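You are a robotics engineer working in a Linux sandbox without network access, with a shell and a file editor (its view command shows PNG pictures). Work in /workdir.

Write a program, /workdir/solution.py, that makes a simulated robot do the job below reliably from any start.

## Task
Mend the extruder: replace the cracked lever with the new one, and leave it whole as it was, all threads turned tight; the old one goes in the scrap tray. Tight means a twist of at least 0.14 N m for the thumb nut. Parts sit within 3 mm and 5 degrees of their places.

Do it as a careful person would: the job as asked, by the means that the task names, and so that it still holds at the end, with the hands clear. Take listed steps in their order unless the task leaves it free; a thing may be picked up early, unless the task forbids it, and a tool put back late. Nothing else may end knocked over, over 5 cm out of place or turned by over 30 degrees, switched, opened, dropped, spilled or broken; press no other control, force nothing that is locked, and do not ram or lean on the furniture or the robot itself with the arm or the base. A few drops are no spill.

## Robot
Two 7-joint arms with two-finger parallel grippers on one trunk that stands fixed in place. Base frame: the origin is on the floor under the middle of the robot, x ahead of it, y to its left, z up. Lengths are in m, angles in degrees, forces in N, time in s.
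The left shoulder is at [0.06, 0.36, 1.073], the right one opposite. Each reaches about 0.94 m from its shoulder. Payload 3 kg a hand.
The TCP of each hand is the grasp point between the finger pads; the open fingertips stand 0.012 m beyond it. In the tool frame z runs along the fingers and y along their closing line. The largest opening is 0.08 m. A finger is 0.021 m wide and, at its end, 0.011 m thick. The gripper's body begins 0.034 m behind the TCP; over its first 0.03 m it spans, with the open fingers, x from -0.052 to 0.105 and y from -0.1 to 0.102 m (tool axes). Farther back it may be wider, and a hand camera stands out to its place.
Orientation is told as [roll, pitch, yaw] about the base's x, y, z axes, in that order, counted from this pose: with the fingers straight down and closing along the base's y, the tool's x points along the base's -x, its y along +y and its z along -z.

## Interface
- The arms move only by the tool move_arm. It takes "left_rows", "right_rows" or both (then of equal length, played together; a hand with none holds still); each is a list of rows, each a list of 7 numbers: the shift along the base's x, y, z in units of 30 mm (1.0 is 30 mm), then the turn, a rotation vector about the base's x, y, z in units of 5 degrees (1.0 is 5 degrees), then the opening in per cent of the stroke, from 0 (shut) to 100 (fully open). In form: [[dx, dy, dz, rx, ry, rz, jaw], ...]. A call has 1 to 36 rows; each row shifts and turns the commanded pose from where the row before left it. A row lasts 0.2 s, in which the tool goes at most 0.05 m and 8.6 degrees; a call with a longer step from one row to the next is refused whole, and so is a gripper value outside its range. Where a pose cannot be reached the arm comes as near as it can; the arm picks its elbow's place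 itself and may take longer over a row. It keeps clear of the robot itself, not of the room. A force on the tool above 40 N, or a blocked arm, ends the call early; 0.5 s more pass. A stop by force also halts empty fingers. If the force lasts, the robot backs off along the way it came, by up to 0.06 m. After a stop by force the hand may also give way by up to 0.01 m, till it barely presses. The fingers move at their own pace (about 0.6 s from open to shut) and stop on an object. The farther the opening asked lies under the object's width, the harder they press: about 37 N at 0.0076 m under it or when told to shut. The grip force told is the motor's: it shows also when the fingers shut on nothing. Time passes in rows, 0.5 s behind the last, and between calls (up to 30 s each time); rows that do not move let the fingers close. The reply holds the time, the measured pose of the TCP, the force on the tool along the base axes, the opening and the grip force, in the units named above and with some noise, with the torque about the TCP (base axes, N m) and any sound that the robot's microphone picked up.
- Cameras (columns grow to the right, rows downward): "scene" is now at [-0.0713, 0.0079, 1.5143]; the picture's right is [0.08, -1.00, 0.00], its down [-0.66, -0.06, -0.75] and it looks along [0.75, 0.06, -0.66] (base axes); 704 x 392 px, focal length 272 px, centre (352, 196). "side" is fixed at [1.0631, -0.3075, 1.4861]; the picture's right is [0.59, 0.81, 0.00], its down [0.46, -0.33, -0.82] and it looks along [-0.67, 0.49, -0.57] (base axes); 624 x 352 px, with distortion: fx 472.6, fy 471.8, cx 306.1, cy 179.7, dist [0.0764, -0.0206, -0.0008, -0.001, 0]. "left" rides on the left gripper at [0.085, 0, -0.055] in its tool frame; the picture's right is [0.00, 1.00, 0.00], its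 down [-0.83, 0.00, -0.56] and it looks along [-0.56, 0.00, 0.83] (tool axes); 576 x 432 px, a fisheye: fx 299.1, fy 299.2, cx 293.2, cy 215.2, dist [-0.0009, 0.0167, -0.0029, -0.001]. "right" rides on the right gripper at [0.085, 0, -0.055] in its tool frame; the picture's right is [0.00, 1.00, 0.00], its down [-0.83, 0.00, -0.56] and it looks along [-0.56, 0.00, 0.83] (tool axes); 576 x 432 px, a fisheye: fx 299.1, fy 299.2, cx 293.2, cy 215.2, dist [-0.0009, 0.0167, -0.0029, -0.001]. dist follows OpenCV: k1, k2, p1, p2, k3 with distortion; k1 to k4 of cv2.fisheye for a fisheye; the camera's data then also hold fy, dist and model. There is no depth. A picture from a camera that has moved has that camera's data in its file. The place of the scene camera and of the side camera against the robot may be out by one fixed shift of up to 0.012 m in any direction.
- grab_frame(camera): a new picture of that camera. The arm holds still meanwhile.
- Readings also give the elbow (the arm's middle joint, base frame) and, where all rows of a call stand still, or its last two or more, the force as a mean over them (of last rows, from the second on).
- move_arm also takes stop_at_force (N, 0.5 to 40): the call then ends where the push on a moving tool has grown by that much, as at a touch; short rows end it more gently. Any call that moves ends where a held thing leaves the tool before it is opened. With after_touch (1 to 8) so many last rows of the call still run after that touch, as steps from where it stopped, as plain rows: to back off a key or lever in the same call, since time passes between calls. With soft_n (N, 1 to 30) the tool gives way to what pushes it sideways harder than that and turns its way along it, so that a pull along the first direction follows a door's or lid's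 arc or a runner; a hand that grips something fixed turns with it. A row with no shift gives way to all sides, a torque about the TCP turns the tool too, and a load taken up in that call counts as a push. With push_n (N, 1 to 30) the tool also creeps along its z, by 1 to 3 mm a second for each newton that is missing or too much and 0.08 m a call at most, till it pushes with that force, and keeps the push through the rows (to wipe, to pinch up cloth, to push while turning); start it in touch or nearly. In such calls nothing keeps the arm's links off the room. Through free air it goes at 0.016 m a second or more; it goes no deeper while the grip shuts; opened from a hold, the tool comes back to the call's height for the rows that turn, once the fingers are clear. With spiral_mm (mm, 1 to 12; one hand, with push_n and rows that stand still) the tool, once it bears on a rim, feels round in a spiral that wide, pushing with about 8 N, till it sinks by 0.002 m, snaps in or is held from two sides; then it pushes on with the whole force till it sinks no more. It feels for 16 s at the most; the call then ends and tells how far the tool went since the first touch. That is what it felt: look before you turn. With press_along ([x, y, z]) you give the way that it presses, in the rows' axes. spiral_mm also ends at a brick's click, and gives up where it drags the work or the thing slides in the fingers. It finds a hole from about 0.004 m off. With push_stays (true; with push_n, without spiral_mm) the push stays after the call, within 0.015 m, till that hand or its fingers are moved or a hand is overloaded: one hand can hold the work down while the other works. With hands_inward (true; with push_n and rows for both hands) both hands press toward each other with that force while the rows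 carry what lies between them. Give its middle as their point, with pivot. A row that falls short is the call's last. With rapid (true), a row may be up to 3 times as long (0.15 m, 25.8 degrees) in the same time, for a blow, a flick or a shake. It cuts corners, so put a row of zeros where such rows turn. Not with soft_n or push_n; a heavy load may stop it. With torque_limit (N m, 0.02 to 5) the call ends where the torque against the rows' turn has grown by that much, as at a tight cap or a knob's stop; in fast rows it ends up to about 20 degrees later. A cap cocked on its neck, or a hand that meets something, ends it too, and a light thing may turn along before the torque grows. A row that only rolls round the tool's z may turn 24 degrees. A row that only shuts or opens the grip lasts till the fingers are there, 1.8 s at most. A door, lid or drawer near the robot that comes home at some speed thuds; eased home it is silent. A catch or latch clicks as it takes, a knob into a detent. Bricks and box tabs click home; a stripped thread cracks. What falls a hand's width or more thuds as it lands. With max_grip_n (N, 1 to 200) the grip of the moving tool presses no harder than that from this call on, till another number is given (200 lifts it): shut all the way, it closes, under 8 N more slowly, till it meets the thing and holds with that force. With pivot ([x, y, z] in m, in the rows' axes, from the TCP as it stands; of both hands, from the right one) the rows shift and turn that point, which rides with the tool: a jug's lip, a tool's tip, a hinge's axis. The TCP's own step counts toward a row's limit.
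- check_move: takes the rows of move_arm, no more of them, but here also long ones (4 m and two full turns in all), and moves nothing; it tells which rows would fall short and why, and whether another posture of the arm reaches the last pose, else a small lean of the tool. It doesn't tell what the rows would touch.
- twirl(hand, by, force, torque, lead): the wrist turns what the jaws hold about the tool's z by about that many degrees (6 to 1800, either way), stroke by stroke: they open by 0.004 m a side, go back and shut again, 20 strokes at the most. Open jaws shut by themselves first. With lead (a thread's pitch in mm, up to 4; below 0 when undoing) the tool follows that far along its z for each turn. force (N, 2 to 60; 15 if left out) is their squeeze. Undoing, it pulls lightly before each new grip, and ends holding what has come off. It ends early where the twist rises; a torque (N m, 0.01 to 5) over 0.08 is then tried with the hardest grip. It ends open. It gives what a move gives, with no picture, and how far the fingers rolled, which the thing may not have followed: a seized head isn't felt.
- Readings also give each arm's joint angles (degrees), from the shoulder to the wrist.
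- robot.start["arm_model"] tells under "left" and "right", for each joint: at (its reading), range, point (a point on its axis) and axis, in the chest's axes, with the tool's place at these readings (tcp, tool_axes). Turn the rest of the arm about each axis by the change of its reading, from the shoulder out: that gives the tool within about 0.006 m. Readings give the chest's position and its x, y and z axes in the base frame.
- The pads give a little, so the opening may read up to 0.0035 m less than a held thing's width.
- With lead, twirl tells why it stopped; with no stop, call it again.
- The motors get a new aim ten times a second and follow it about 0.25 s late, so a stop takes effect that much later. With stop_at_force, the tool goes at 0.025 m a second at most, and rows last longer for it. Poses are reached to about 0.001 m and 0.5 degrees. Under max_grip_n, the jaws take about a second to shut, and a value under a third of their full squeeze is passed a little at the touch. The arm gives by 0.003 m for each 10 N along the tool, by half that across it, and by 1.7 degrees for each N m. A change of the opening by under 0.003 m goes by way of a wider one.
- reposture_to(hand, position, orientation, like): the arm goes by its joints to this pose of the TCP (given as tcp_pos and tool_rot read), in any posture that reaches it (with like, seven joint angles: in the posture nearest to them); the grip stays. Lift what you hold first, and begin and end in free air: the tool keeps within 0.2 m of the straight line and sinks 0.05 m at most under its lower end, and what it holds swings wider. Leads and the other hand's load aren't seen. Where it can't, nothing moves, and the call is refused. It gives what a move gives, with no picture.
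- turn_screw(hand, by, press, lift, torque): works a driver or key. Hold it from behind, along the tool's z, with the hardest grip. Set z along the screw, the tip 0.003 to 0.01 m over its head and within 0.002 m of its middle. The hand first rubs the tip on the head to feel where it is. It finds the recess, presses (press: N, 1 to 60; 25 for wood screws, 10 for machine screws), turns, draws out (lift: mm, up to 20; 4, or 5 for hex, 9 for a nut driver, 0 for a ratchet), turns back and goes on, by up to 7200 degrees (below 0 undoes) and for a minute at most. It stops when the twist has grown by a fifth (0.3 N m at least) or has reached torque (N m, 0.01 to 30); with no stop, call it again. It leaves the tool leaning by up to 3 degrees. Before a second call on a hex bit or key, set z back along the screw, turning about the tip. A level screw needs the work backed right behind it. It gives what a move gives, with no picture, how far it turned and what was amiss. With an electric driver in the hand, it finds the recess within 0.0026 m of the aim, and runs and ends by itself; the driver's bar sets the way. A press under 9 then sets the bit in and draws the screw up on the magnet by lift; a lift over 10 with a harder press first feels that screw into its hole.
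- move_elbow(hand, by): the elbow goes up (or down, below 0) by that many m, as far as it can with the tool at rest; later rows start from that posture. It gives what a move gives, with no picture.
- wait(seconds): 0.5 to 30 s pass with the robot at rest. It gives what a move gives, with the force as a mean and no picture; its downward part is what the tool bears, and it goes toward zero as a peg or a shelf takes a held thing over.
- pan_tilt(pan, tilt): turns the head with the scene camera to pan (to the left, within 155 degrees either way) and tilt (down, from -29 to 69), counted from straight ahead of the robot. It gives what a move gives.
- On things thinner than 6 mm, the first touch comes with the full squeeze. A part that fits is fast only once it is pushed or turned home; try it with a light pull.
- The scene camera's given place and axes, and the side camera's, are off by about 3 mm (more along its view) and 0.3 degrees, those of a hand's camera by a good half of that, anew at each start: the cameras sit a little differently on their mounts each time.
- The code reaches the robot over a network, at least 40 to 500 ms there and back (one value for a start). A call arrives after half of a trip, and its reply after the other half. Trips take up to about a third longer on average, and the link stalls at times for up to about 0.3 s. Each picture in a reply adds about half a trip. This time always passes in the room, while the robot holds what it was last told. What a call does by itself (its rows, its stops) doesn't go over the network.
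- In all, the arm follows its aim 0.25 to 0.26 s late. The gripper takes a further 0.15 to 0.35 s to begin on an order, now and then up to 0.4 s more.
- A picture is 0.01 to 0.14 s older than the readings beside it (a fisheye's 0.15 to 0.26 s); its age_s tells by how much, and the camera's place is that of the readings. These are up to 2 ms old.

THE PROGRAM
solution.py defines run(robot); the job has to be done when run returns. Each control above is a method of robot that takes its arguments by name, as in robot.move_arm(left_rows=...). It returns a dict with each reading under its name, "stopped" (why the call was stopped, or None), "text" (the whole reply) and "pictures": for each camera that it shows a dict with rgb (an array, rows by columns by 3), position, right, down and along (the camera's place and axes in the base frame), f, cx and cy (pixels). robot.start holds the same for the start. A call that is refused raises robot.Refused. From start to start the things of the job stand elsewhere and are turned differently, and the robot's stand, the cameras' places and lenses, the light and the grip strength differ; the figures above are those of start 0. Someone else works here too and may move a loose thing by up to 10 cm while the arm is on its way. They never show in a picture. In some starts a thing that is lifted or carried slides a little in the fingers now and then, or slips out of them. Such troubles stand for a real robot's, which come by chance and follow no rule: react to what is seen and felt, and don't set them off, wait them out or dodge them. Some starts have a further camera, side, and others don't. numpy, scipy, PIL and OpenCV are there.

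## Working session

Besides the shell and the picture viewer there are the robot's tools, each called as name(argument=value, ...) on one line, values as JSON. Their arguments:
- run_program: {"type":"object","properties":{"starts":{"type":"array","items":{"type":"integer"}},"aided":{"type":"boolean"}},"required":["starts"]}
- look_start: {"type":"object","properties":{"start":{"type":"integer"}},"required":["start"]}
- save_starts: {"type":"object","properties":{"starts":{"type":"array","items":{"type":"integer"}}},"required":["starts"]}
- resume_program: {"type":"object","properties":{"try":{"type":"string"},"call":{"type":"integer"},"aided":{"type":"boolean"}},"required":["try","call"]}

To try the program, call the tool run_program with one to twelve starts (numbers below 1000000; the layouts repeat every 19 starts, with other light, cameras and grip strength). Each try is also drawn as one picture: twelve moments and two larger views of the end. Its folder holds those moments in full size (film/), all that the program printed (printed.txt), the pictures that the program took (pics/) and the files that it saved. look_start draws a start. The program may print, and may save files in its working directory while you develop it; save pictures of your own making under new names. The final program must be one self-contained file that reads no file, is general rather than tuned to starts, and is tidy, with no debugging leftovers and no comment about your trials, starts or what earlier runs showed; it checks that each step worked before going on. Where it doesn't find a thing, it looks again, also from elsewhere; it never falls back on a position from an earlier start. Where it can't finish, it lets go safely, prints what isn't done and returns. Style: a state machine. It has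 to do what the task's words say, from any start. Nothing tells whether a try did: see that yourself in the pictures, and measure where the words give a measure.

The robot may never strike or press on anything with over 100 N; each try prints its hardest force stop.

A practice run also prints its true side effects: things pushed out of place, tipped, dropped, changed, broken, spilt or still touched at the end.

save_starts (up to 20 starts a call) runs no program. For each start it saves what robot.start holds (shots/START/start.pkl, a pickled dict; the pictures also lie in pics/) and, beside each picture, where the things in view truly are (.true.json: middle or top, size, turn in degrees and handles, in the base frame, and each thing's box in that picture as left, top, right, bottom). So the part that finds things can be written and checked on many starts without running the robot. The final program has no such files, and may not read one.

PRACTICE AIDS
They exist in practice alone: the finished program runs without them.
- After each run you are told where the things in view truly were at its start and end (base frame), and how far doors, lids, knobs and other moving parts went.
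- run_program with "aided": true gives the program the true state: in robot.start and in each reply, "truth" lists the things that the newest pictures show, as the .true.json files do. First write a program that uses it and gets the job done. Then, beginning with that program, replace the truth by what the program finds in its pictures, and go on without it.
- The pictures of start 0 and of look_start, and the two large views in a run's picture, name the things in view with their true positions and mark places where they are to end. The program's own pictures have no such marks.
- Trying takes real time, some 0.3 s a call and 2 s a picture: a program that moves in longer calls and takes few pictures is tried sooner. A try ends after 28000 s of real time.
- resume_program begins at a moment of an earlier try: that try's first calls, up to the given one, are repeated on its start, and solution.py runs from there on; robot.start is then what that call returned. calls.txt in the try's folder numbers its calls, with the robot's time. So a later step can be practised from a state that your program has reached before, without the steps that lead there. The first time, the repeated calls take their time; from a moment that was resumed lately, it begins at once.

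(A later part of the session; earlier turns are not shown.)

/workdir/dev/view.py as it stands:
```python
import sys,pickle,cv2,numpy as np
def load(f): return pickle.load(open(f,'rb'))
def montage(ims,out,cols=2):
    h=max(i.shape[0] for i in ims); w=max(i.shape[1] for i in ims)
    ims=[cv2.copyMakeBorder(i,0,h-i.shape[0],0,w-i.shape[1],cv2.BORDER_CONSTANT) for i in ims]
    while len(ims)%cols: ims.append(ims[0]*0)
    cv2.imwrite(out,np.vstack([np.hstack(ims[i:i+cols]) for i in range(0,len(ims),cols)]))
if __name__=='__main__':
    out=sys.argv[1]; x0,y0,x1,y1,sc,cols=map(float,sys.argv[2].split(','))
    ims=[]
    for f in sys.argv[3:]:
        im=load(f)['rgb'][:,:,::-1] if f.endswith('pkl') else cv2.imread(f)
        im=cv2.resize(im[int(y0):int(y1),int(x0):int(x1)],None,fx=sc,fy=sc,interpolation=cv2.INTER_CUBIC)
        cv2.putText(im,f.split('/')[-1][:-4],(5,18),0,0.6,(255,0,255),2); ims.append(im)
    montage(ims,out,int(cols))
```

```bash
cd /workdir && cat src/70_job.py; cat dev/build.sh dev/hooks.py dev/slip.py dev/resume.sh
```

```text
# ---------------------------------------------------------------------------
# The job, as a state machine
# ---------------------------------------------------------------------------

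class State(enum.Enum):
    FIND_EXTRUDER = "find the extruder"
    SURVEY = "look over the bench"
    UNDO_NUTS = "undo the thumb nuts"
    LIFT_COVER = "lift off the cover"
    SCRAP_OLD_LEVER = "put the cracked lever in the scrap tray"
    FIT_NEW_LEVER = "fit the new lever"
    FIT_COVER = "refit the cover"
    FIT_NUTS = "tighten the thumb nuts"
    INSPECT = "inspect the work"
    RECOVER = "recover"
    WITHDRAW = "withdraw"
    DONE = "done"


MOST_SETBACKS, MOST_STEPS = 12, 60
NUT_LEAN, DIRECT_ENOUGH = 10, 4.5


class Job:
    """Each state does one checked step and names the next state, which may be itself."""

    def __init__(self, robot):
        self.robot, self.worker = robot, Worker(robot)
        self.bench = self.resumed = self.part = None
        self.setbacks, self.steps = collections.Counter(), collections.Counter()
        self.inspected = False

    def run(self):
        state = State.FIND_EXTRUDER
        while state is not State.DONE:
            self.steps[state] += 1
            try:
                following = getattr(self, state.name.lower())()
            except (Setback, self.robot.Refused) as setback:
                print(f"Setback ({state.value}): {setback}")
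                self.setbacks[state] += 1
                self.worker.failures[self.worker.arm, self.part] += 0.5
                following = State.WITHDRAW if state is State.WITHDRAW else State.RECOVER
                if state is not State.RECOVER:
                    self.resumed = state
            if self.setbacks[following] >= MOST_SETBACKS or self.steps[following] >= MOST_STEPS:
                following = State.DONE if following is State.WITHDRAW else State.WITHDRAW
            if following is not state:
                print(following.value.capitalize())
            state = following
        self.report()

    # -- States ---------------------------------------------------------------

    def find_extruder(self):
        worker = self.worker
        for picture in self.first_pictures():
            place, quality, _ = extruder_in(picture)
            if quality > 0.7:
                self.bench = worker.bench = Bench(place)
                top = raised(place, TRAVEL_HEIGHT) @ FINGERS_DOWN
                worker.use(min(worker.arms, key=lambda arm: arm.posture(top)[1] + worker.failures[arm, None] / 5))
                return State.SURVEY
        raise Setback("the extruder is nowhere to be seen")

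    def survey(self):
        self.worker.survey()
        return State.UNDO_NUTS

    def undo_nuts(self):
        nuts = sorted((nut for nut in self.bench.nuts if not self.bench.is_aside(nut)),
                      key=lambda nut: (not nut.arm, bool(nut.seat)))
        if not nuts:
            return State.LIFT_COVER
        self.part = nut = nuts[0]
        if nut.seat:
            self.worker.unscrew(nut)
        else:
            self.set_aside(nut, self.over_studs(NUT_SEATS[:1]), NUT_LEAN)
        return State.UNDO_NUTS

    def lift_cover(self):
        self.part = cover = self.bench.cover
        if self.bench.is_aside(cover):
            return State.SCRAP_OLD_LEVER
        self.set_aside(cover, [(0, self.bench.seat_place(COVER_SEAT))])
        return State.LIFT_COVER

    def scrap_old_lever(self):
        bench, worker = self.bench, self.worker
        self.part = lever = bench.old_lever
        if bench.in_tray(lever):
            return State.INSPECT if bench.new_lever.seat else State.FIT_NEW_LEVER
        if self.is_known(bench.tray) and self.is_known(lever):
            place = self.bring_towards(lever, bench.places_in_tray())
            picture = place is not None and worker.hover(lever, place, 0.035)
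            planned = bench.tray.place
            if picture and worker.sight(bench.tray, picture) and apart(planned, bench.tray.place) < 4 * MM \
                    and angle_between(planned, bench.tray.place) < 5:
                worker.put(lever, bench.tray.place @ inverse(planned) @ place)
        return State.SCRAP_OLD_LEVER

    def fit_new_lever(self):
        return State.FIT_COVER if self.fit(self.bench.new_lever, LEVER_SEAT) else State.FIT_NEW_LEVER

    def fit_cover(self):
        return State.FIT_NUTS if self.fit(self.bench.cover, COVER_SEAT) else State.FIT_COVER

    def fit_nuts(self):
        bench, worker = self.bench, self.worker
        nuts = sorted((nut for nut in bench.nuts if not nut.tight), key=lambda nut: (not nut.arm, not nut.lost, not nut.seat))
        if not nuts:
            return State.INSPECT
        self.part = nut = nuts[0]
        if nut.seat:
            worker.tighten(nut)
        elif self.is_known(nut):
            seat = next(seat for seat in NUT_SEATS if not bench.in_seat(seat))
            place = self.bring_towards(nut, self.over_studs([seat]), NUT_LEAN)
            if place is not None and worker.hover(nut, place, 0):
                worker.start_thread(nut, seat)
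        return State.FIT_NUTS

    def inspect(self):
        bench, worker = self.bench, self.worker
        self.part = None
        for part in (bench.tray, bench.old_lever):
            if not part.lost:
                picture = worker.view_by_any_arm(bench.tray.centre, (0.03, 0, 0.13))
                part.lost = not (picture and worker.sight(part, picture))
        if not bench.in_tray(bench.old_lever):
            return State.SCRAP_OLD_LEVER
        top = apply(bench.extruder, (0, 0, 0.07))
        pictures = worker.views_round(top, (0.02, 0, 0.06), 2)
        for part in (bench.cover, *bench.nuts):
            if not (pictures and worker.sits(part, pictures)):
                raise Setback(f"the {part.name} is not seen in its seat")
        self.inspected = True
        return State.WITHDRAW

    def recover(self):
        """Notes what has left the fingers and gets the hand into free air."""
        worker = self.worker
        part = worker.load
        if part and not worker.arm.holds(part.width):
            part.lose()
        elif part and worker.arm.is_held_back() and worker.arm.holds(part.width):
            worker.let_go(part, part.place, self.bench.seat_at(part, part.place))
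        if worker.arm and worker.bench and not worker.load:
            if worker.arm.opening == 0:
                worker.arm.set_fingers(worker.arm.gap + RELEASE)
            worker.rise()
        return self.resumed

    def withdraw(self):
        worker = self.worker
        if worker.load and worker.arm.holds(worker.load.width) and self.steps[State.WITHDRAW] < 6:
            self.set_aside(worker.load, None)
            return State.WITHDRAW
        worker.rise()
        if worker.arm:
            worker.arm.park()
        return State.DONE

    # -- Steps that several states share --------------------------------------

    def first_pictures(self):
        """The pictures that there are at the start, then new ones from places in front of the robot."""
        if not self.setbacks[State.FIND_EXTRUDER]:
            yield from (Picture(self.robot.start["pictures"][arm.side], arm) for arm in self.worker.arms)
        self.bench = self.worker.bench = None
        for arm in self.worker.arms:
            self.worker.use(arm)
            for x, y, yaw in ((0.42, -0.25, 0), (0.55, -0.3, 0), (0.45, -0.1, 30), (0.45, -0.1, -40)):
                arm.go(flat(*arm.shoulder + (x, y * arm.sense, 0.14), yaw * arm.sense) @ FINGERS_DOWN)
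                yield arm.look()

    def is_known(self, part):
        """True if the part's place is known; else it is looked for."""
        if part.lost:
            self.worker.hunt(part)
            return False
        return True

    def over_studs(self, seats):
        return [(0, self.bench.seat_place(seat) @ flat(0, 0, 0.02, yaw)) for seat in seats for yaw in range(0, 360, 36)]

    def planner(self, part):
        return Planner(self.bench, part, self.worker.arm_costs(part))

    def carry_out(self, part, move):
        """Takes the part or, if it is in the hand, sets it down as planned."""
        if move is None:
            self.right(part)
        elif not part.arm:
            self.worker.take(part, move)
        elif self.worker.hover(part, move.place, 0.025):
            self.worker.put(part, move.place)

    def right(self, part):
        """One step for a part that lies the wrong way up or too close to something for the fingers."""
        worker, planner = self.worker, self.planner(part)
        give, take = planner.hand_over(worker.arms) or (None, None)
        drag = None if give or part.arm or part.seat else planner.drag()
        if drag:
            worker.drag(part, *drag)
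        elif not give:
            raise Setback(f"there is no way to move the {part.name}")
        elif not part.arm:
            worker.use(take.arm)
            worker.take(part, give)
        elif worker.hover(part, give.place, 0):
            worker.hand_over(part, take)

    def set_aside(self, part, goals, most_lean=50):
        """One step of moving a part to a free place, if possible one from which it can go on to a goal."""
        if self.is_known(part):
            planner = self.planner(part)
            move = planner.stopover(goals, most_lean)[1] if goals else None
            self.carry_out(part, move or planner.direct(self.bench.free_places(part, planner.arms))[1])

    def bring_towards(self, part, goals, most_lean=50):
        """One step towards a goal. Gives the goal once the part is in the hand and can go right there."""
        planner = self.planner(part)
        cost, move = planner.direct(goals, most_lean=most_lean)
        if part.arm and move:
            return move.place
        if cost > DIRECT_ENOUGH:
            detour, stopover = planner.stopover(goals, most_lean)
            move = stopover if detour < cost else move
        if move:
            self.carry_out(part, move)
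        else:
            self.set_aside(part, None)
        return None

    def fit(self, part, seat):
        """One step of fitting a part. True once it sits."""
        self.part = part
        if not part.seat and self.is_known(part):
            place = self.bring_towards(part, [(0, self.bench.seat_place(seat))])
            if place is not None and self.worker.hover(part, place, part.entry + 0.012):
                self.worker.insert(part, seat)
        return bool(part.seat)

    def report(self):
        bench = self.bench
        undone = [state.value for state, done in (
            (State.SCRAP_OLD_LEVER, bench and bench.in_tray(bench.old_lever)),
            (State.FIT_NEW_LEVER, bench and bench.new_lever.seat),
            (State.FIT_COVER, bench and bench.new_lever.seat and bench.cover.seat),
            (State.FIT_NUTS, bench and all(nut.tight for nut in bench.nuts)),
            (State.INSPECT, self.inspected)) if not done]
        print("Not done: " + "; ".join(undone) if undone else "The extruder is mended.")


def run(robot):
    Job(robot).run()
#!/bin/bash
cd /workdir; cat src/*.py > solution.py
[ "$1" = dev ] && cat dev/hooks.py >> solution.py
[ -n "$2" ] && cat $2 dev/states.py >> solution.py
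python3 -c "import ast;ast.parse(open('solution.py').read())" && wc -l solution.py


# ===== practice-only logging =====
import pickle as _pickle, sys as _sys, time as _time
np.set_printoptions(precision=2, suppress=True, linewidth=200)
_trace = open('trace.txt', 'w') if __name__ != '__main__' else None
_print = print
def _say(*a):
    _print(*a, file=_trace); _trace.flush()
def print(*a):
    _say(*a)
    if _sys._getframe(1).f_code.co_name in ('run', 'report') and not str(a[0])[:1] == '#' and str(a[0]).startswith(('Setback', 'Not', 'The ', 'TIME')) and not a[0].endswith('inj'): _print(str(a[0])[:110])
_NAMES = ('thumb nut', 'extruder cover', 'new lever', 'cracked lever', 'scrap tray')
def _six(T): return np.r_[T[:3, 3] * 1000, Rotation.from_matrix(T[:3, :3]).as_rotvec(degrees=True)]
def _stack(skip=2, n=3):
    f, out = _sys._getframe(skip), []
    while f and len(out) < n:
        if f.f_code.co_name not in ('play', '<listcomp>', '<genexpr>', 'call', '<lambda>', 'fitted', 'follow', '_slipping', 'best_first', '_hunt_once'): out.append(f.f_code.co_name)
        f = f.f_back
    return '<'.join(out)
class _Cap(BaseException): pass
class _Proxy:
    def __init__(s, robot, record=True):
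        s.robot, s.start, s.Refused, s.n, s.truth = robot, robot.start, robot.Refused, 0, {}
        s.side = 'left'; s.file = open('log.pkl', 'wb') if record else None
        s.save(('start', None, robot.start))
    def save(s, entry):
        if s.file:
            name, k, r = entry
            if isinstance(r, dict) and r.get('pictures'):
                r = dict(r); r['pictures'] = {c: {**p, 'rgb': cv2.imencode('.png', np.ascontiguousarray(p['rgb']))[1]} for c, p in r['pictures'].items()}
            _pickle.dump((name, k, r), s.file); s.file.flush()
    def __getattr__(s, name):
        def call(**k):
            s.n += 1
            try: r = getattr(s.robot, name)(**k)
            except s.Refused as e:
                s.save((name, k, 'REFUSED ' + str(e))); print(f'#{s.n} REFUSED', name, _stack(), e); raise
            s.save((name, k, r))
            if r.get('time_s', 0) > 2200: raise _Cap()
            side = k.get('hand') or k.get('camera') or ('left' if 'left_rows' in k else 'right' if 'right_rows' in k else getattr(s, 'side', 'left'))
            s.side = side
            o = f'#{s.n} {r.get("time_s", "")} {side[0].upper()} {_stack()}'
            if name == 'move_arm':
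                rows = np.array(k[side + '_rows']); o += f' n{len(rows)} d{rows[:, :3].sum(0) * 30} r{rows[:, 5].sum() * 5:.0f}'
            if side + '_tcp_pos' in r and (name != 'wait' or 'twist' in o):
                g = lambda q: r.get(side + '_' + q)
                o += f' | {np.array(g("tcp_pos")) * 1000} {g("tool_rot")} F{g("mean force") or g("wrist_force")} T{g("torque")[2]} g{g("finger_gap") * 1000:.1f}/{g("gripper_force"):.0f} j3 {g("joint angles")[2]:.0f} j7 {g("joint angles")[6]:.0f}'
            if r.get('stopped'): o += ' STOP ' + r['stopped'][:110]
            o += ''.join(' !' + l[:200] for l in r.get('text', '').split('\n') if 'reach' in l or 'sound' in l or 'heard' in l)
            for t in r.get('truth') or []:
                if t['name'] in _NAMES and 'centre' in t:
                    v = (tuple(t['centre']), t['yaw'], t['tilt']); key = (t['name'], v)
                    if key not in s.truth and (name == 'grab_frame' or r.get('stopped')): o += f'\n      TRUE {t["name"]} {v}'; s.truth[key] = 1
            if name != 'wait' or 'twist' in o: print(o)
            return r
        return call
_fit, _calibrate, _direct, _stop = fit, calibrate, Planner.direct, Planner.stopover
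def fit(pictures, shape, guess, scene, spread, axes=None, reaches=(8, 4, 2, 2)):
    F = _fit(pictures, shape, guess, scene, spread, axes, reaches); place, q, ev = F; who = _stack()
    if not who.startswith(('extruder_in', 'candidates', 'suspects')):
        A = flat(*apply(guess, middle_of(shape))) if axes is None else axes
        print(f'   fit {who} {shape[0].colour} q {q:.2f} e {ev:.1f} at {apply(place, middle_of(shape)) * 1000} yaw {yaw_of(place):.1f} lean {lean_of(place):.1f} moved {_six(inverse(A) @ place @ inverse(guess) @ A)}')
    return F
def calibrate(arm, pictures, shape, guess, spread):
    F = _calibrate(arm, pictures, shape, guess, spread); place, q, _ = F
    print(f'   calibrated {arm.side} q {q:.2f} mount {_six(arm.mount)} extruder {_six(place)} from {_six(guess)}'); return F
def _told(f):
    def g(self, *a, **k):
        t = _time.process_time(); c, m = f(self, *a, **k)
        if _sys._getframe(1).f_code.co_name != 'stopover':
            if m: T = inverse(m.grip.held); l, y = lean_and_yaw(T)
            print(f'   plan {f.__name__} {self.part.name} {_time.process_time() - t:.1f}s cost {c:.1f}', m and f'{m.arm.side} grip {T[:3, 3] * 1000} lean {l} yaw {y:.0f} -> uv {apply(inverse(self.bench.extruder) @ m.place, self.part.middle) * 1000} {wrap(yaw_of(m.place) - yaw_of(self.bench.extruder)):.0f}')
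        return c, m
    return g
Planner.direct, Planner.stopover = _told(_direct), _told(_stop)
_run = run
def run(robot):
    try: _run(_Proxy(robot))
    except _Cap: print('TIME CAP')
    for _ in range(1): print('.')

# ===== practice-only: lets go of the load now and then, to test the recovery =====
import random as _random
_RATE, _MOST = 0.4, 4
_job_init = Job.__init__
def _init(self, robot):
    global _JOB; _JOB = self; _job_init(self, robot); _random.seed(str(robot.start['left_tcp_pos']) + str(robot.start['pictures']['left']['rgb'].sum()))
Job.__init__ = _init
_follow, _count = Arm.follow, [0]
def _slipping(self, poses, **options):
    part = _JOB.worker.load
    if _sys._getframe(1).f_code.co_name == 'carry' and _count[0] < _MOST and _random.random() < _RATE:
        _count[0] += 1
        high = [i for i, T in enumerate(poses) if (T @ part.held)[2, 3] > _JOB.bench.level + 0.05]
        k = _random.choice(high or [0]); poses = list(poses) + [poses[-1]] * 5
        if k > 30: self.play(poses[:k - 9]); poses = poses[k - 10:]; k = 10
        rows = [np.r_[(e - s)[:3, 3] / ROW_SHIFT, turn_between(s, e) / ROW_TURN, 0 if i < k - 1 else 100 * (part.width + 0.001) / STROKE].tolist() for i, (s, e) in enumerate(zip(poses[:k + 4], poses[1:k + 5]))]
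        at = poses[k + 1] @ part.held; uv = apply(inverse(_JOB.bench.extruder) @ at, part.middle) * 1000
        _print(f'DROP #{self.robot.n + 1} {part.name} uv {uv.round()}'); _say(f'DROP {part.name} uv {uv.round()}')
        self.reply = self.robot.move_arm(**{self.side + '_rows': rows})
        self.shift(np.zeros(3))
        if not _JOB.worker.arm.holds(part.width): raise Setback('inj')
        raise Setback('injected, but still held')
    return _follow(self, poses, **options)
Arm.follow = _slipping
MOST_SETBACKS = 6
_hunt = Worker.hunt
def _hunt_once(self, part):
    try: _hunt(self, part)
    except Setback as e:
        if 'nowhere' in str(e): _print('NOT FOUND', part.name); raise _Cap()
        raise
    uv = apply(inverse(self.bench.extruder) @ part.place, part.middle) * 1000
    _print(f'  found #{self.arm.robot.n} uv {uv.round()} lean {lean_of(part.place):.0f}', part.seat or '')
Worker.hunt = _hunt_once
#!/bin/bash
# usage: resume.sh FOLDER CALL [extra hook]
cd /workdir; f=$(ls runs/$1*/state_$(printf %04d $2).bin)
{ cat src/*.py dev/hooks.py; [ -n "$3" ] && cat $3; echo "_CALL=$2"; echo "_SAVED='$(base64 -w0 $f)'"; cat dev/states.py; } > solution.py
python3 -c "import ast;ast.parse(open('solution.py').read())" && wc -lc solution.py
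```

```bash
cd /workdir && dev/build.sh && cat dev/states.py dev/lib.py dev/crop.py dev/tr.sh && ls runs | tail -30
```

```text
1968 solution.py

# ===== practice-only: saves the job's state before each step, and takes it up again =====
import io as _io, os as _os, base64 as _b64, zlib as _zlib
_SAVED = globals().get('_SAVED')
def _globals_by_id():
    return {id(v): k for k, v in globals().items() if isinstance(v, type) and v.__module__ == Job.__module__ or (k.isupper() and isinstance(v, (list, tuple)) and v and not k.startswith('_'))}
def _dump(job, state):
    names, out = _globals_by_id(), _io.BytesIO()
    class P(_pickle.Pickler):
        def persistent_id(s, o):
            if o is job.robot: return 'robot'
            if isinstance(o, State): return 'State.' + o.name
            return names.get(id(o))
    replies = [a.reply for a in job.worker.arms]
    for a in job.worker.arms: a.reply = {k: v for k, v in a.reply.items() if k != 'pictures'}
    P(out).dump((job.__dict__, state))
    for a, r in zip(job.worker.arms, replies): a.reply = r
    open(f'state_{job.robot.n:04d}.bin', 'wb').write(_zlib.compress(out.getvalue()))
    _say(f'   saved at call {job.robot.n} before {state.name}')
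def _load(text, robot):
    class U(_pickle.Unpickler):
        def persistent_load(s, name): return robot if name == 'robot' else eval(name)
    return U(_io.BytesIO(_zlib.decompress(_b64.b64decode(text)))).load()
def _saving(state, f):
    def g(self):
        if getattr(self, '_pending', None):
            following, self._pending = self._pending, None; return following
        if self.bench and _sys._getframe(1).f_code.co_name == 'run': _dump(self, state)
        return f(self)
    return g
for _s in State:
    if _s is not State.DONE: setattr(Job, _s.name.lower(), _saving(_s, getattr(Job, _s.name.lower())))
if _SAVED:
    def _resumed_init(self, robot):
        global _JOB; _JOB = self
        d, state = _load(_SAVED, robot); self.__dict__.update(d); self._pending = state; robot.n = _CALL
        self.setbacks.clear(); self.worker.failures.clear()
        for part in self.bench.parts:
            part.handles = NUT_HANDLES if part in self.bench.nuts else COVER_HANDLES if part is self.bench.cover else part.handles if part is self.bench.tray else LEVER_HANDLES
    Job.__init__ = _resumed_init
import glob,pickle,sys,os
sys.path.insert(0,'/workdir/dev')
for f in sorted(glob.glob('/workdir/src/*.py')):
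    exec(compile(open(f).read(),f,'exec'))
from view import load,montage
np.set_printoptions(precision=3,suppress=True,linewidth=170)
class FakeArm:
    def __init__(s): s.mount=np.eye(4); s.woods=[]
CAM_IN_TOOL=np.eye(4); CAM_IN_TOOL[:3]=np.c_[[0,1,0],[-0.8268,0,-0.5625],[-0.5625,0,0.8268],[0.085,0,-0.055]]
CAM_IN_TOOL[:3,:3]=Rotation.from_matrix(CAM_IN_TOOL[:3,:3]).as_matrix()
def pic(f,arm):
    d=load(f); T=np.eye(4); T[:3,:3]=d['R']; T[:3,3]=d['tcp']; arm.tool=T; arm.gap=d.get('gap',0.08)
    p=Picture(d,arm); p.name=os.path.basename(f)[:-4]; return p
def draw(p,items,scene,reach=3,sc=3,crop=True):
    im=cv2.resize(p.rgb[:,:,::-1].astype(np.uint8),None,fx=sc,fy=sc,interpolation=cv2.INTER_CUBIC); allp=[]
    def px(r): return (p.pixels(r)+0.5)*sc-0.5
    for shape,place in items:
        for piece,h,pts,rays,ac in visible_edges(p,shape,place,scene):
            for q in px(rays): cv2.circle(im,tuple(np.round(q*4).astype(int)),4,(255,0,0),-1,cv2.LINE_AA,2); allp.append(q)
        ed=measure_edges(p,shape,place,scene,reach); pts,pl=ed[:2]; v=inverse(p.camera)@place
        r=unit(apply(v,pts)); m=misses(v,ed)
        for q,e in zip(px(r-(m*PIXEL)[:,None]*pl),m): cv2.circle(im,tuple(np.round(q*4).astype(int)),4,(255,0,255) if abs(e)<1 else (0,0,255),-1,cv2.LINE_AA,2)
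    if crop and allp:
        a=np.maximum(np.min(allp,0)-15*sc,0).astype(int); b=(np.max(allp,0)+15*sc).astype(int); im=im[a[1]:b[1],a[0]:b[0]].copy()
    cv2.putText(im,getattr(p,'name',''),(5,18),0,0.6,(255,0,255),2)
    return im
def rect(p,place,z,x0,x1,y0,y1,res=0.125):
    u,v=np.meshgrid(np.arange(x0,x1,res),np.arange(y1,y0,-res))
    return p.sample(p.rgb,apply(inverse(p.camera)@place,np.stack([u,v,u*0+z],-1)*MM))
def gridded(im,x0,x1,y0,y1,res=0.125,step=5,tag=''):
    im=np.ascontiguousarray(np.clip(im,0,255).astype(np.uint8)[:,:,::-1])
    for x in range(int(math.ceil(x0/step))*step,int(x1),step):
        for y in range(int(math.ceil(y0/step))*step,int(y1),step):
            cv2.drawMarker(im,(int(round((x-x0)/res)),int(round((y1-y)/res))),(255,0,255),cv2.MARKER_CROSS,5 if x%10 or y%10 else 9,1)
            if x==int(math.ceil(x0/step))*step and y%10==0: cv2.putText(im,str(y),(0,int((y1-y)/res)-3),0,0.45,(255,255,0),1)
        if x%10==0: cv2.putText(im,str(x),(int((x-x0)/res)-8,12),0,0.45,(255,255,0),1)
    cv2.putText(im,tag,(30,32),0,0.6,(255,0,255),2)
    return im
def run8():
    arm=FakeArm(); arm.mount=pose(np.array([0.68,1.58,-0.36])*MM,[0.07,-0.063,0.065]); E=flat(0.6664,0.0834,0.9,-135)@flat(0.00022,-0.00034,0.0002,-0.1)
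    return arm,E,lambda *ns:[pic(glob.glob(f'runs/008_start0/g_{n:02d}*.pkl')[0],arm) for n in ns]

def stats(P,items,scene):
    S=collections.defaultdict(list)
    for p in P:
        for k,(s,pl) in enumerate(items):
            for j,piece in enumerate(s):
                ed=measure_edges(p,[piece],pl,scene,3); a=ed.points; v=inverse(p.camera)@pl; m=misses(v,ed)
                for q,e,d in zip(a,m,np.linalg.norm(apply(v,a),axis=1)):
                    h=[i for i,(x,y,r) in enumerate(piece.holes) if abs(np.hypot(q[0]-x,q[1]-y)-r)<1e-5]
                    S[(k,j,'hole%d'%h[0] if h else 'top' if q[2]>piece.z1-1e-6 else 'bot' if q[2]<piece.z0+1e-6 else 'vert')].append((e,e*PIXEL*d*1000))
    for k in sorted(S): print('  ',k,len(S[k]),'px %.2f +- %.2f  mm %.2f'%(np.median(S[k],0)[0],np.std(S[k],0)[0],np.median(S[k],0)[1]))
def six(T): return np.r_[T[:3,3]*1000,Rotation.from_matrix(T[:3,:3]).as_rotvec(degrees=True)].round(2)

import re
class Log:
    """log.pkl of a run: .entries[n] = (name, kwargs, reply); .pic(n) Picture with calibrated mount; .truth(n)"""
    def __init__(s, folder):
        folder=sorted(glob.glob(f'/workdir/runs/{folder}*'))[0]; s.folder=folder
        s.entries=[]; f=open(folder+'/log.pkl','rb')
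        try:
            while True: s.entries.append(pickle.load(f))
        except Exception: pass
        s.mount={}; s.E=None; s.woods={}
        for l in open(folder+('/trace.txt' if os.path.exists(folder+'/trace.txt') else '/printed.txt')):
            m=re.match(r'\s+calibrated (\w+) q \S+ mount \[(.*?)\] extruder \[(.*?)\]',l)
            if m:
                a,b=(np.array(m.group(k).split(),float) for k in (2,3)); s.mount[m.group(1)]=pose(a[:3]*MM,a[3:]); s.E=pose(b[:3]*MM,b[3:])
        s.frames=[n for n,e in enumerate(s.entries) if e[0]=='grab_frame' and isinstance(e[2],dict)]
    def reply(s,n):
        while not (isinstance(s.entries[n][2],dict) and 'left_tcp_pos' in s.entries[n][2]): n-=1
        return s.entries[n][2]
    def pic(s,n):
        side=s.entries[n][1]['camera']; d=dict(s.entries[n][2]['pictures'][side]); d['rgb']=cv2.imdecode(d['rgb'],1)
        a=Arm.__new__(Arm); a.side=side; a.reply=s.reply(n); a.mount=s.mount.get(side,np.eye(4)); a.woods=s.woods.setdefault(side,[])
        p=Picture(d,a); p.name=f'{os.path.basename(s.folder)} #{n}'; return p
    def truth(s,n): return s.entries[n][2].get('truth') or []

import zlib,io
def load_state(run,n):
    """(job dict, state) saved at or before call n"""
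    fs=sorted(glob.glob(f'/workdir/runs/{run}*/state_*.bin')); f=[f for f in fs if int(f[-8:-4])<=n][-1]
    class U(pickle.Unpickler):
        def persistent_load(s,name): return None if name=='robot' else eval(name)
    return U(io.BytesIO(zlib.decompress(open(f,'rb').read()))).load()

_load_state=load_state
def load_state(run,n,L=None):
    d,s=_load_state(run,n); b=d['bench']
    if not hasattr(b,'showed'):
        L=L or Log(run); first=_load_state(run,int(sorted(glob.glob(f'/workdir/runs/{run}*/state_*.bin'))[1][-8:-4]))[0]['bench']
        first.seen=first.seen*0; first.showed={c:first.seen.copy() for c in ('wood','grey','green','yellow','orange','red')}
        for k in L.frames[5:8]: first.note_colours(L.pic(k))
        b.seen,b.showed=first.seen,first.showed
    return d,s
# usage: crop.py run:frame:x,y,z[:half] ...
import sys; sys.path.insert(0,'dev')
exec(open('dev/lib.py').read())
logs={}; ims=[]
for a in sys.argv[1:]:
    r,n,at,*h=a.split(':'); L=logs.setdefault(r,None) or Log(r); logs[r]=L; n=int(n); n=min(k for k in L.frames if k>=n); p=L.pic(n)
    c=p.pixels(apply(inverse(p.camera),np.array(at.split(','),float)*MM)); h=int(h[0]) if h else 45
    im=cv2.getRectSubPix(p.rgb[:,:,::-1].astype(np.uint8),(2*h,2*h),tuple(map(float,c))); im=cv2.resize(im,(400,400),interpolation=cv2.INTER_CUBIC)
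    cv2.putText(im,f'{r[-7:]} {n}',(5,18),0,0.6,(255,0,255),2); ims.append(im)
montage(ims,'v/a.png',min(4,len(ims)))
#!/bin/bash
# usage: tr.sh run from to [width]
awk -v a=$2 -v b=$3 '/^#[0-9]+/{n=substr($1,2)+0} n>=a&&n<=b' /workdir/runs/$1/trace.txt | grep -v "go<rise\|look<\|^   saved\|recognise<examine\|examine<hunt\|go<travel<view" | sed 's/; the commanded pose.*//; s/the force on the tool changed by as much as was asked/FORCE/; s/<carry_out//; s/ j3 -\?[0-9]*//; s/  */ /g' | cut -c1-${4:-190}
019_start48
019_start49
020_start50
020_start51
020_start52
020_start53
020_start54
020_start55
020_start56
020_start57
020_start58
020_start59
020_start60
020_start62
021_start41
021_start45
021_start47
021_start49
022_start44
022_start45
022_start46
022_start47
022_start48
022_start49
022_start63
022_start64
022_start65
022_start66
022_start67
022_start68
```

run_program(starts=[69])

```text
start 69: the program ran to its end; ended at 662 s after 376 calls; force stops 0; side effects: none; picture: runs/023_start69/film.png
truly, at the start (base frame, m): new lever middle [0.648, 0.072, 0.906], turned 55.0 degrees; extruder cover middle [0.56, -0.023, 0.975], turned -135.0 degrees; thumb nut middle [0.57, 0.01, 0.979], turned -135.0 degrees; thumb nut middle [0.528, -0.032, 0.979], turned -135.0 degrees; cracked lever middle [0.557, -0.045, 0.96], turned -135.0 degrees; scrap tray top [0.551, -0.198, 0.904], turned -139.0 degrees; scrap tray middle [0.551, -0.198, 0.911], turned -139.0 degrees; cleaning cloth middle [0.69, -0.297, 0.901]; printed cube middle [0.725, -0.138, 0.91], turned 13.0 degrees; printed cube middle [0.767, -0.18, 0.91], turned 50.0 degrees; glass cleaner bottle trigger middle [0.772, -0.487, 1.08], turned to -0.0 degrees (shut 0.0, open 20.0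); sanding block middle [0.792, -0.113, 0.915], turned -55.0 degrees; glass cleaner bottle middle [0.785, -0.459, 1.012], turned 65.0 degrees; printed knob middle [0.831, -0.23, 0.913], turned 87.0 degrees
truly, at the end (base frame, m): new lever middle [0.556, -0.044, 0.96], turned -136.0 degrees; extruder cover middle [0.559, -0.023, 0.975], turned -135.0 degrees; drive gear middle [0.557, -0.02, 0.96], turned -135.0 degrees; thumb nut middle [0.57, 0.01, 0.979], turned 51.0 degrees; thumb nut middle [0.528, -0.032, 0.979], turned 82.0 degrees; cracked lever middle [0.549, -0.196, 0.91], turned -140.0 degrees; scrap tray top [0.551, -0.198, 0.904], turned -139.0 degrees; glass cleaner bottle trigger middle [0.772, -0.487, 1.08], turned to -0.0 degrees (shut 0.0, open 20.0); scrap tray middle [0.551, -0.198, 0.911], turned -139.0 degrees
truly, parts that move: glass cleaner bottle trigger turns from 0 (shut) to 20 (open) degrees: -0 at the start, -0 to -0 on the way, -0 at the end
Look over the bench
Undo the thumb nuts
Lift off the cover
Put the cracked lever in the scrap tray
Fit the new lever
Setback (fit the new lever): the new lever is not where it was
Recover
Fit the new lever
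Refit the cover
Tighten the thumb nuts
Inspect the work
Withdraw
Done
The extruder is mended.
```

```bash
cd /workdir && cat runs/022_start47/printed.txt | head -40; grep -n "TRUE thumb\|DROP" runs/022_start47/trace.txt | cut -c1-150 | head -40; echo; cat runs/022_start63/printed.txt | head -40;  grep -n "TRUE thumb\|DROP" runs/022_start63/trace.txt | cut -c1-150 | head -40
```

```text
DROP #123 thumb nut uv [ -6. -24.  98.]
  found #141 uv [ 17. -18.  80.] lean 0 
Setback (undo the thumb nuts): the thumb nut is not where it was
  found #161 uv [ 17. -18.  80.] lean 0 
DROP #172 thumb nut uv [-126.  -54.   37.]
  found #193 uv [-130.  -59.    6.] lean 0 
DROP #202 cover uv [-120.  -11.   54.]
  found #223 uv [-116.  -11.    8.] lean 0 
DROP #269 new lever uv [18. 13. 85.]
  found #287 uv [29. 14. 65.] lean 36 
  found #311 uv [92. 18.  6.] lean 0 
Setback (tighten the thumb nuts): the thumb nut does not take its thread
Setback (tighten the thumb nuts): the thumb nut does not take its thread
Setback (tighten the thumb nuts): the thumb nut does not take its thread
Setback (tighten the thumb nuts): the thumb nut does not take its thread
Setback (tighten the thumb nuts): the thumb nut does not take its thread
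Setback (tighten the thumb nuts): the thumb nut does not take its thread
Not done: tighten the thumb nuts; inspect the work
138:DROP thumb nut uv [ -6. -24.  98.]
225:DROP thumb nut uv [-126.  -54.   37.]
282:DROP cover uv [-120.  -11.   54.]
391:DROP new lever uv [18. 13. 85.]

DROP #72 thumb nut uv [-32.  -1. 100.]
  found #90 uv [-30. -16.  82.] lean 0 (-30, -16, 73)
Setback (undo the thumb nuts): stopped in row 20 (right hand): the held thing left the tool; the commanded pos
  found #128 uv [-54. 112.   6.] lean 0 
DROP #172 thumb nut uv [-52. -33.  94.]
  found #193 uv [-130.  -44.    6.] lean 0 
DROP #204 cover uv [-1.  0. 96.]
  found #222 uv [-0. -0. 75.] lean 0 (0, 0, 67)
DROP #272 new lever uv [18. 13. 85.]
  found #290 uv [29. 14. 62.] lean 12 
Setback (refit the cover): stopped in row 9 (right hand): the held thing left the tool; the commanded pose is 
  found #343 uv [-139.   63.    8.] lean 0 
Setback (tighten the thumb nuts): the thumb nut is not where it was
  found #441 uv [-130.  -44.    6.] lean 0 
Setback (tighten the thumb nuts): the thumb nut does not take its thread
Setback (tighten the thumb nuts): the thumb nut does not take its thread
Setback (tighten the thumb nuts): the thumb nut does not take its thread
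Setback (tighten the thumb nuts): the thumb nut does not take its thread
Setback (tighten the thumb nuts): the thumb nut does not take its thread
Setback (withdraw): the thumb nut does not come to rest there
Setback (withdraw): the thumb nut does not come to rest there
Setback (withdraw): the thumb nut does not come to rest there
Setback (withdraw): the thumb nut does not come to rest there
Setback (withdraw): the thumb nut does not come to rest there
Not done: tighten the thumb nuts; inspect the work
83:DROP thumb nut uv [-32.  -1. 100.]
228:DROP thumb nut uv [-52. -33.  94.]
287:DROP cover uv [-1.  0. 96.]
383:DROP new lever uv [18. 13. 85.]
```

```bash
cd /workdir && grep -n "fit recognise.*grey\|fit check_hold.*grey" runs/022_start47/trace.txt | cut -c1-130 | head -60; grep -n "look" runs/022_start47/trace.txt | cut -c1-70 | sed -n 1,80p | awk '{print $1,$4}' | tr '\n' ' '
```

```text
82:   fit check_hold<hover<carry_out grey q 0.79 e 0.7 at [506.47 -16.23 932.41] yaw -120.2 lean 0.2 moved [-0.08  0.09  0.15 -0.0
83:   fit check_hold<hover<carry_out grey q 0.82 e 0.7 at [505.8  -17.34 931.54] yaw -120.2 lean 0.8 moved [-1.48  0.08  1.03  0.0
89:   fit recognise<sight<put grey q 0.79 e 0.7 at [507.51 -15.77 906.73] yaw -120.3 lean 0.0 moved [ 0.15  0.67 -0.01  0.01 -0.01
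164:   fit recognise<examine<hunt grey q 0.88 e 1.8 at [605.97  48.9  980.87] yaw 32.1 lean 0.0 moved [ 0.81  1.6  -0.02 -0.    0.
165:   fit recognise<examine<hunt grey q 0.89 e 1.8 at [605.99  48.94 980.83] yaw -2.5 lean 0.0 moved [ 0.59  1.44  0.   -0.    0.
166:   fit recognise<examine<hunt grey q 0.83 e 1.6 at [606.03  48.93 980.91] yaw 24.7 lean 0.0 moved [ 0.85  1.06  0.01 -0.    0.
167:   fit recognise<examine<hunt grey q 0.86 e 1.7 at [606.04  48.88 980.92] yaw 22.5 lean 0.0 moved [ 0.3   0.11 -0.01 -0.    0.
168:   fit recognise<examine<hunt grey q 0.30 e -1.0 at [605.36  48.02 982.01] yaw 80.7 lean 90.0 moved [ 0.58 -0.31  0.03 -0.   -
169:   fit recognise<examine<hunt grey q 0.33 e -0.8 at [604.49  49.32 983.06] yaw 56.3 lean 90.0 moved [ 0.01  0.47  0.02  0.01  
170:   fit recognise<examine<hunt grey q 0.86 e 1.7 at [606.07  48.88 981.49] yaw -1.5 lean 0.0 moved [ 0.69  0.94 -0.06 -0.01  0.
171:   fit recognise<examine<hunt grey q 0.88 e 1.8 at [606.07  48.9  981.47] yaw 33.3 lean 0.0 moved [ 0.74  1.07 -0.07 -0.    0.
177:   fit recognise<sight<take grey q 0.54 e 0.1 at [606.48  48.22 980.84] yaw -2.7 lean 0.0 moved [ 0.5  -0.71  0.01 -0.01  0.  
200:   fit recognise<examine<hunt grey q 0.87 e 1.8 at [606.09  48.9  981.23] yaw -1.4 lean 0.0 moved [ 0.78  1.04 -0.08 -0.    0.
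201:   fit recognise<examine<hunt grey q 0.88 e 1.8 at [606.07  48.89 981.03] yaw -2.8 lean 0.0 moved [ 0.53  0.72 -0.07 -0.    0.
202:   fit recognise<examine<hunt grey q 0.86 e 1.7 at [606.09  48.94 981.22] yaw 25.6 lean 0.0 moved [ 0.55  1.55 -0.07 -0.    0.
203:   fit recognise<examine<hunt grey q 0.87 e 1.8 at [606.07  48.92 981.2 ] yaw 30.9 lean 0.0 moved [ 0.78  0.85 -0.08 -0.    0.
204:   fit recognise<examine<hunt grey q 0.45 e -0.2 at [605.34  48.52 981.79] yaw 33.0 lean 90.0 moved [ 0.23  0.29  0.03  0.01  
205:   fit recognise<examine<hunt grey q 0.40 e -0.3 at [605.01  48.49 983.43] yaw 35.6 lean 90.0 moved [-0.42  0.76 -0.    0.01  
206:   fit recognise<examine<hunt grey q 0.86 e 1.7 at [606.06  48.88 981.1 ] yaw -2.7 lean 0.0 moved [ 0.8   0.87 -0.06 -0.    0.
207:   fit recognise<examine<hunt grey q 0.86 e 1.7 at [606.07  48.9  980.9 ] yaw 28.0 lean 0.0 moved [ 0.56  0.97 -0.05 -0.01  0.
213:   fit recognise<sight<take grey q 0.58 e 0.2 at [606.27  48.43 981.04] yaw -3.7 lean 0.0 moved [ 0.2  -0.45  0.01 -0.01  0.  
221:   fit check_hold<hover<carry_out grey q 0.50 e -0.0 at [681.91 175.12 932.62] yaw -0.0 lean 0.2 moved [-1.18  0.03 -0.11 -0.0
222:   fit check_hold<hover<carry_out grey q 0.77 e 0.6 at [681.82 175.57 933.14] yaw 0.2 lean 8.5 moved [ 0.59  0.09 -0.64  0.01 
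257:   fit recognise<examine<hunt grey q 0.67 e 0.8 at [681.09 182.64 906.78] yaw 0.9 lean 0.0 moved [-0.28  0.32  0.05 -0.   -0. 
258:   fit recognise<examine<hunt grey q 0.68 e 0.8 at [681.08 182.64 906.76] yaw 8.0 lean 0.0 moved [-0.28  0.33  0.03 -0.   -0. 
259:   fit recognise<examine<hunt grey q 0.68 e 0.9 at [681.11 182.63 906.79] yaw 0.9 lean 0.0 moved [-0.27  0.3   0.06 -0.   -0. 
260:   fit recognise<examine<hunt grey q 0.67 e 0.8 at [681.05 182.56 906.75] yaw 15.2 lean 0.0 moved [-0.35  0.23  0.02 -0.   -0.
261:   fit recognise<examine<hunt grey q 0.67 e 0.8 at [681.04 182.58 906.76] yaw 29.6 lean 0.0 moved [-0.3   0.25  0.02 -0.   -0.
262:   fit recognise<examine<hunt grey q 0.67 e 0.8 at [681.08 182.54 906.76] yaw 29.8 lean 0.0 moved [-0.26  0.21  0.03 -0.   -0.
263:   fit recognise<examine<hunt grey q 0.43 e -0.2 at [681.34 182.21 910.09] yaw 147.2 lean 90.0 moved [-0.04  0.26 -0.01 -0.   
264:   fit recognise<examine<hunt grey q 0.35 e -0.7 at [681.49 182.3  910.07] yaw 75.6 lean 90.0 moved [-0.07  0.25 -0.03 -0.   -
265:   fit recognise<examine<hunt grey q 0.45 e -0.2 at [681.19 182.18 910.09] yaw 41.0 lean 90.0 moved [-0.1  -0.14 -0.01  0.   -
266:   fit recognise<examine<hunt grey q 0.69 e 0.9 at [681.14 182.62 906.8 ] yaw 1.8 lean 0.0 moved [-0.24  0.3   0.07 -0.   -0. 
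267:   fit recognise<examine<hunt grey q 0.69 e 0.9 at [681.13 182.62 906.79] yaw 1.7 lean 0.0 moved [-0.26  0.3   0.06 -0.   -0. 
549:   fit recognise<sight<take grey q 0.79 e 0.7 at [507.51 -15.51 906.71] yaw -119.4 lean 0.0 moved [-0.    0.26 -0.02  0.01 -0.
558:   fit check_hold<hover<fit_nuts grey q 0.80 e 0.7 at [640.53  79.44 999.22] yaw -99.0 lean 0.2 moved [-1.05  0.14  0.09 -0.02
559:   fit check_hold<hover<fit_nuts grey q 0.82 e 0.8 at [640.38  78.33 998.47] yaw -99.0 lean 0.6 moved [-2.26  0.16  0.83 -0.04
604:   fit recognise<sight<take grey q 0.62 e 0.3 at [681.52 183.04 906.83] yaw 1.8 lean 0.0 moved [ 0.39  0.42  0.04 -0.02 -0.02 
614:   fit check_hold<hover<fit_nuts grey q 0.54 e 0.1 at [ 598.96   37.04 1000.16] yaw -27.1 lean 0.2 moved [-0.74 -0.03 -0.22  0
615:   fit check_hold<hover<fit_nuts grey q 0.77 e 0.6 at [ 599.2    38.94 1001.21] yaw -27.0 lean 3.2 moved [ 1.54 -0.1  -1.27  0
624:   fit check_hold<start_thread<fit_nuts grey q 0.77 e 0.6 at [598.15  38.43 992.38] yaw -145.6 lean 0.2 moved [-0.62 -0.06 -0.
625:   fit check_hold<start_thread<fit_nuts grey q 0.76 e 0.6 at [599.18  37.6  993.3 ] yaw -145.6 lean 1.5 moved [ 0.61 -0.03 -0.
635:   fit check_hold<start_thread<fit_nuts grey q 0.77 e 0.6 at [598.29  39.84 991.78] yaw -146.1 lean 0.3 moved [ 0.32 -0.11  0.
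636:   fit check_hold<start_thread<fit_nuts grey q 0.77 e 0.6 at [598.53  39.62 991.97] yaw -146.1 lean 0.9 moved [ 0.58 -0.09 -0.
646:   fit check_hold<start_thread<fit_nuts grey q 0.79 e 0.7 at [598.1   38.27 991.69] yaw -145.9 lean 0.1 moved [ 0.    0.11 -0.
647:   fit check_hold<start_thread<fit_nuts grey q 0.79 e 0.7 at [598.79  37.75 992.29] yaw -145.9 lean 0.8 moved [ 0.8   0.09 -0.
658:   fit check_hold<start_thread<fit_nuts grey q 0.79 e 0.7 at [597.7   39.   992.51] yaw -146.2 lean 0.1 moved [-0.54  0.1  -0.
659:   fit check_hold<start_thread<fit_nuts grey q 0.80 e 0.7 at [598.53  38.36 993.26] yaw -146.1 lean 1.0 moved [ 0.44  0.09 -0.
669:   fit check_hold<hover<fit_nuts grey q 0.77 e 0.6 at [598.03  38.69 999.89] yaw -26.7 lean 0.2 moved [ 1.11  0.14 -0.02 -0.  
670:   fit check_hold<hover<fit_nuts grey q 0.78 e 0.7 at [598.02  38.67 999.9 ] yaw -26.7 lean 0.6 moved [ 1.14  0.13 -0.04 -0.02
679:   fit check_hold<start_thread<fit_nuts grey q 0.78 e 0.7 at [598.47  37.81 991.56] yaw -145.6 lean 0.4 moved [-0.5  -0.06  0.
680:   fit check_hold<start_thread<fit_nuts grey q 0.78 e 0.7 at [599.02  37.38 992.02] yaw -145.6 lean 1.0 moved [ 0.13 -0.06 -0.
689:   fit check_hold<start_thread<fit_nuts grey q 0.78 e 0.7 at [598.82  38.69 991.63] yaw -146.2 lean 0.4 moved [ 0.44 -0.14  0.
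690:   fit check_hold<start_thread<fit_nuts grey q 0.76 e 0.6 at [599.13  38.38 991.89] yaw -146.2 lean 1.4 moved [ 0.8  -0.09 -0.
699:   fit check_hold<start_thread<fit_nuts grey q 0.79 e 0.7 at [597.46  39.54 992.61] yaw -146.1 lean 0.3 moved [-0.84 -0.06 -0.
700:   fit check_hold<start_thread<fit_nuts grey q 0.80 e 0.7 at [598.23  38.95 993.3 ] yaw -146.1 lean 1.3 moved [ 0.06 -0.07 -0.
711:   fit check_hold<start_thread<fit_nuts grey q 0.80 e 0.7 at [599.29  37.33 992.07] yaw -146.4 lean 0.2 moved [ 0.81  0.01  0.
712:   fit check_hold<start_thread<fit_nuts grey q 0.79 e 0.7 at [599.51  37.15 992.23] yaw -146.4 lean 1.1 moved [ 1.02  0.01 -0.
722:   fit check_hold<hover<fit_nuts grey q 0.76 e 0.6 at [ 598.34   38.71 1000.05] yaw -27.6 lean 0.4 moved [-0.37  0.22 -0.11  0
723:   fit check_hold<hover<fit_nuts grey q 0.80 e 0.7 at [ 598.44   39.1  1000.36] yaw -27.6 lean 1.3 moved [ 0.14  0.24 -0.43 -0
3:#4  6:#8  8:#11  11:#15  13:#18  18:#21  20:#24  22:#27  81:#71  88:#77  149:#129  151:#132  153:#135  155:#138  157:#141  176:#145  185:#149  187:#152  189:#155  191:#158  193:#161  212:#165  220:#171  236:#178  238:#181  240:#184  243:#188  247:#193  275:#198  293:#208  295:#211  297:#214  300:#218  304:#223  332:#228  341:#235  349:#241  359:#246  369:#253  376:#259  383:#264  402:#275  404:#278  406:#281  408:#284  410:#287  453:#296  455:#299  457:#302  460:#306  464:#311  490:#316  498:#322  507:#330  512:#334  520:#339  528:#345  535:#351  540:#355  548:#360  557:#367  603:#409  613:#417  623:#426  634:#436  645:#446  657:#457  668:#461  678:#470  688:#479  698:#488  710:#499  721:#503  731:#512  743:#523  755:#534  767:#545  778:#549  788:#558  799:#568  
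```

```bash
cd /workdir && cat runs/022_start47/*.txt | grep -i "truly\|tilt\|upside" | head; ls runs/022_start47 | grep -v state_; cat dev/view.py
```

```text
calls.txt
film
film.png
log.pkl
pics
printed.txt
solution.py
trace.txt
import sys,pickle,cv2,numpy as np
def load(f): return pickle.load(open(f,'rb'))
def montage(ims,out,cols=2):
    h=max(i.shape[0] for i in ims); w=max(i.shape[1] for i in ims)
    ims=[cv2.copyMakeBorder(i,0,h-i.shape[0],0,w-i.shape[1],cv2.BORDER_CONSTANT) for i in ims]
    while len(ims)%cols: ims.append(ims[0]*0)
    cv2.imwrite(out,np.vstack([np.hstack(ims[i:i+cols]) for i in range(0,len(ims),cols)]))
if __name__=='__main__':
    out=sys.argv[1]; x0,y0,x1,y1,sc,cols=map(float,sys.argv[2].split(','))
    ims=[]
    for f in sys.argv[3:]:
        im=load(f)['rgb'][:,:,::-1] if f.endswith('pkl') else cv2.imread(f)
        im=cv2.resize(im[int(y0):int(y1),int(x0):int(x1)],None,fx=sc,fy=sc,interpolation=cv2.INTER_CUBIC)
        cv2.putText(im,f.split('/')[-1][:-4],(5,18),0,0.6,(255,0,255),2); ims.append(im)
    montage(ims,out,int(cols))
```

```bash
cd /workdir && python3 dev/crop.py 022_start47:360:507.5,-15.5,907:50 022_start47:77:507.5,-15.5,907:50 022_start47:367:640.5,79,999:50 022_start47:157:606,49,981:35 022_start47:409:681.5,183,907:50 022_start47:193:681.5,183,907:35 022_start47:417:599,38,1000:50 022_start47:188:681.5,183,907:35
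```

```text
(no output)
```

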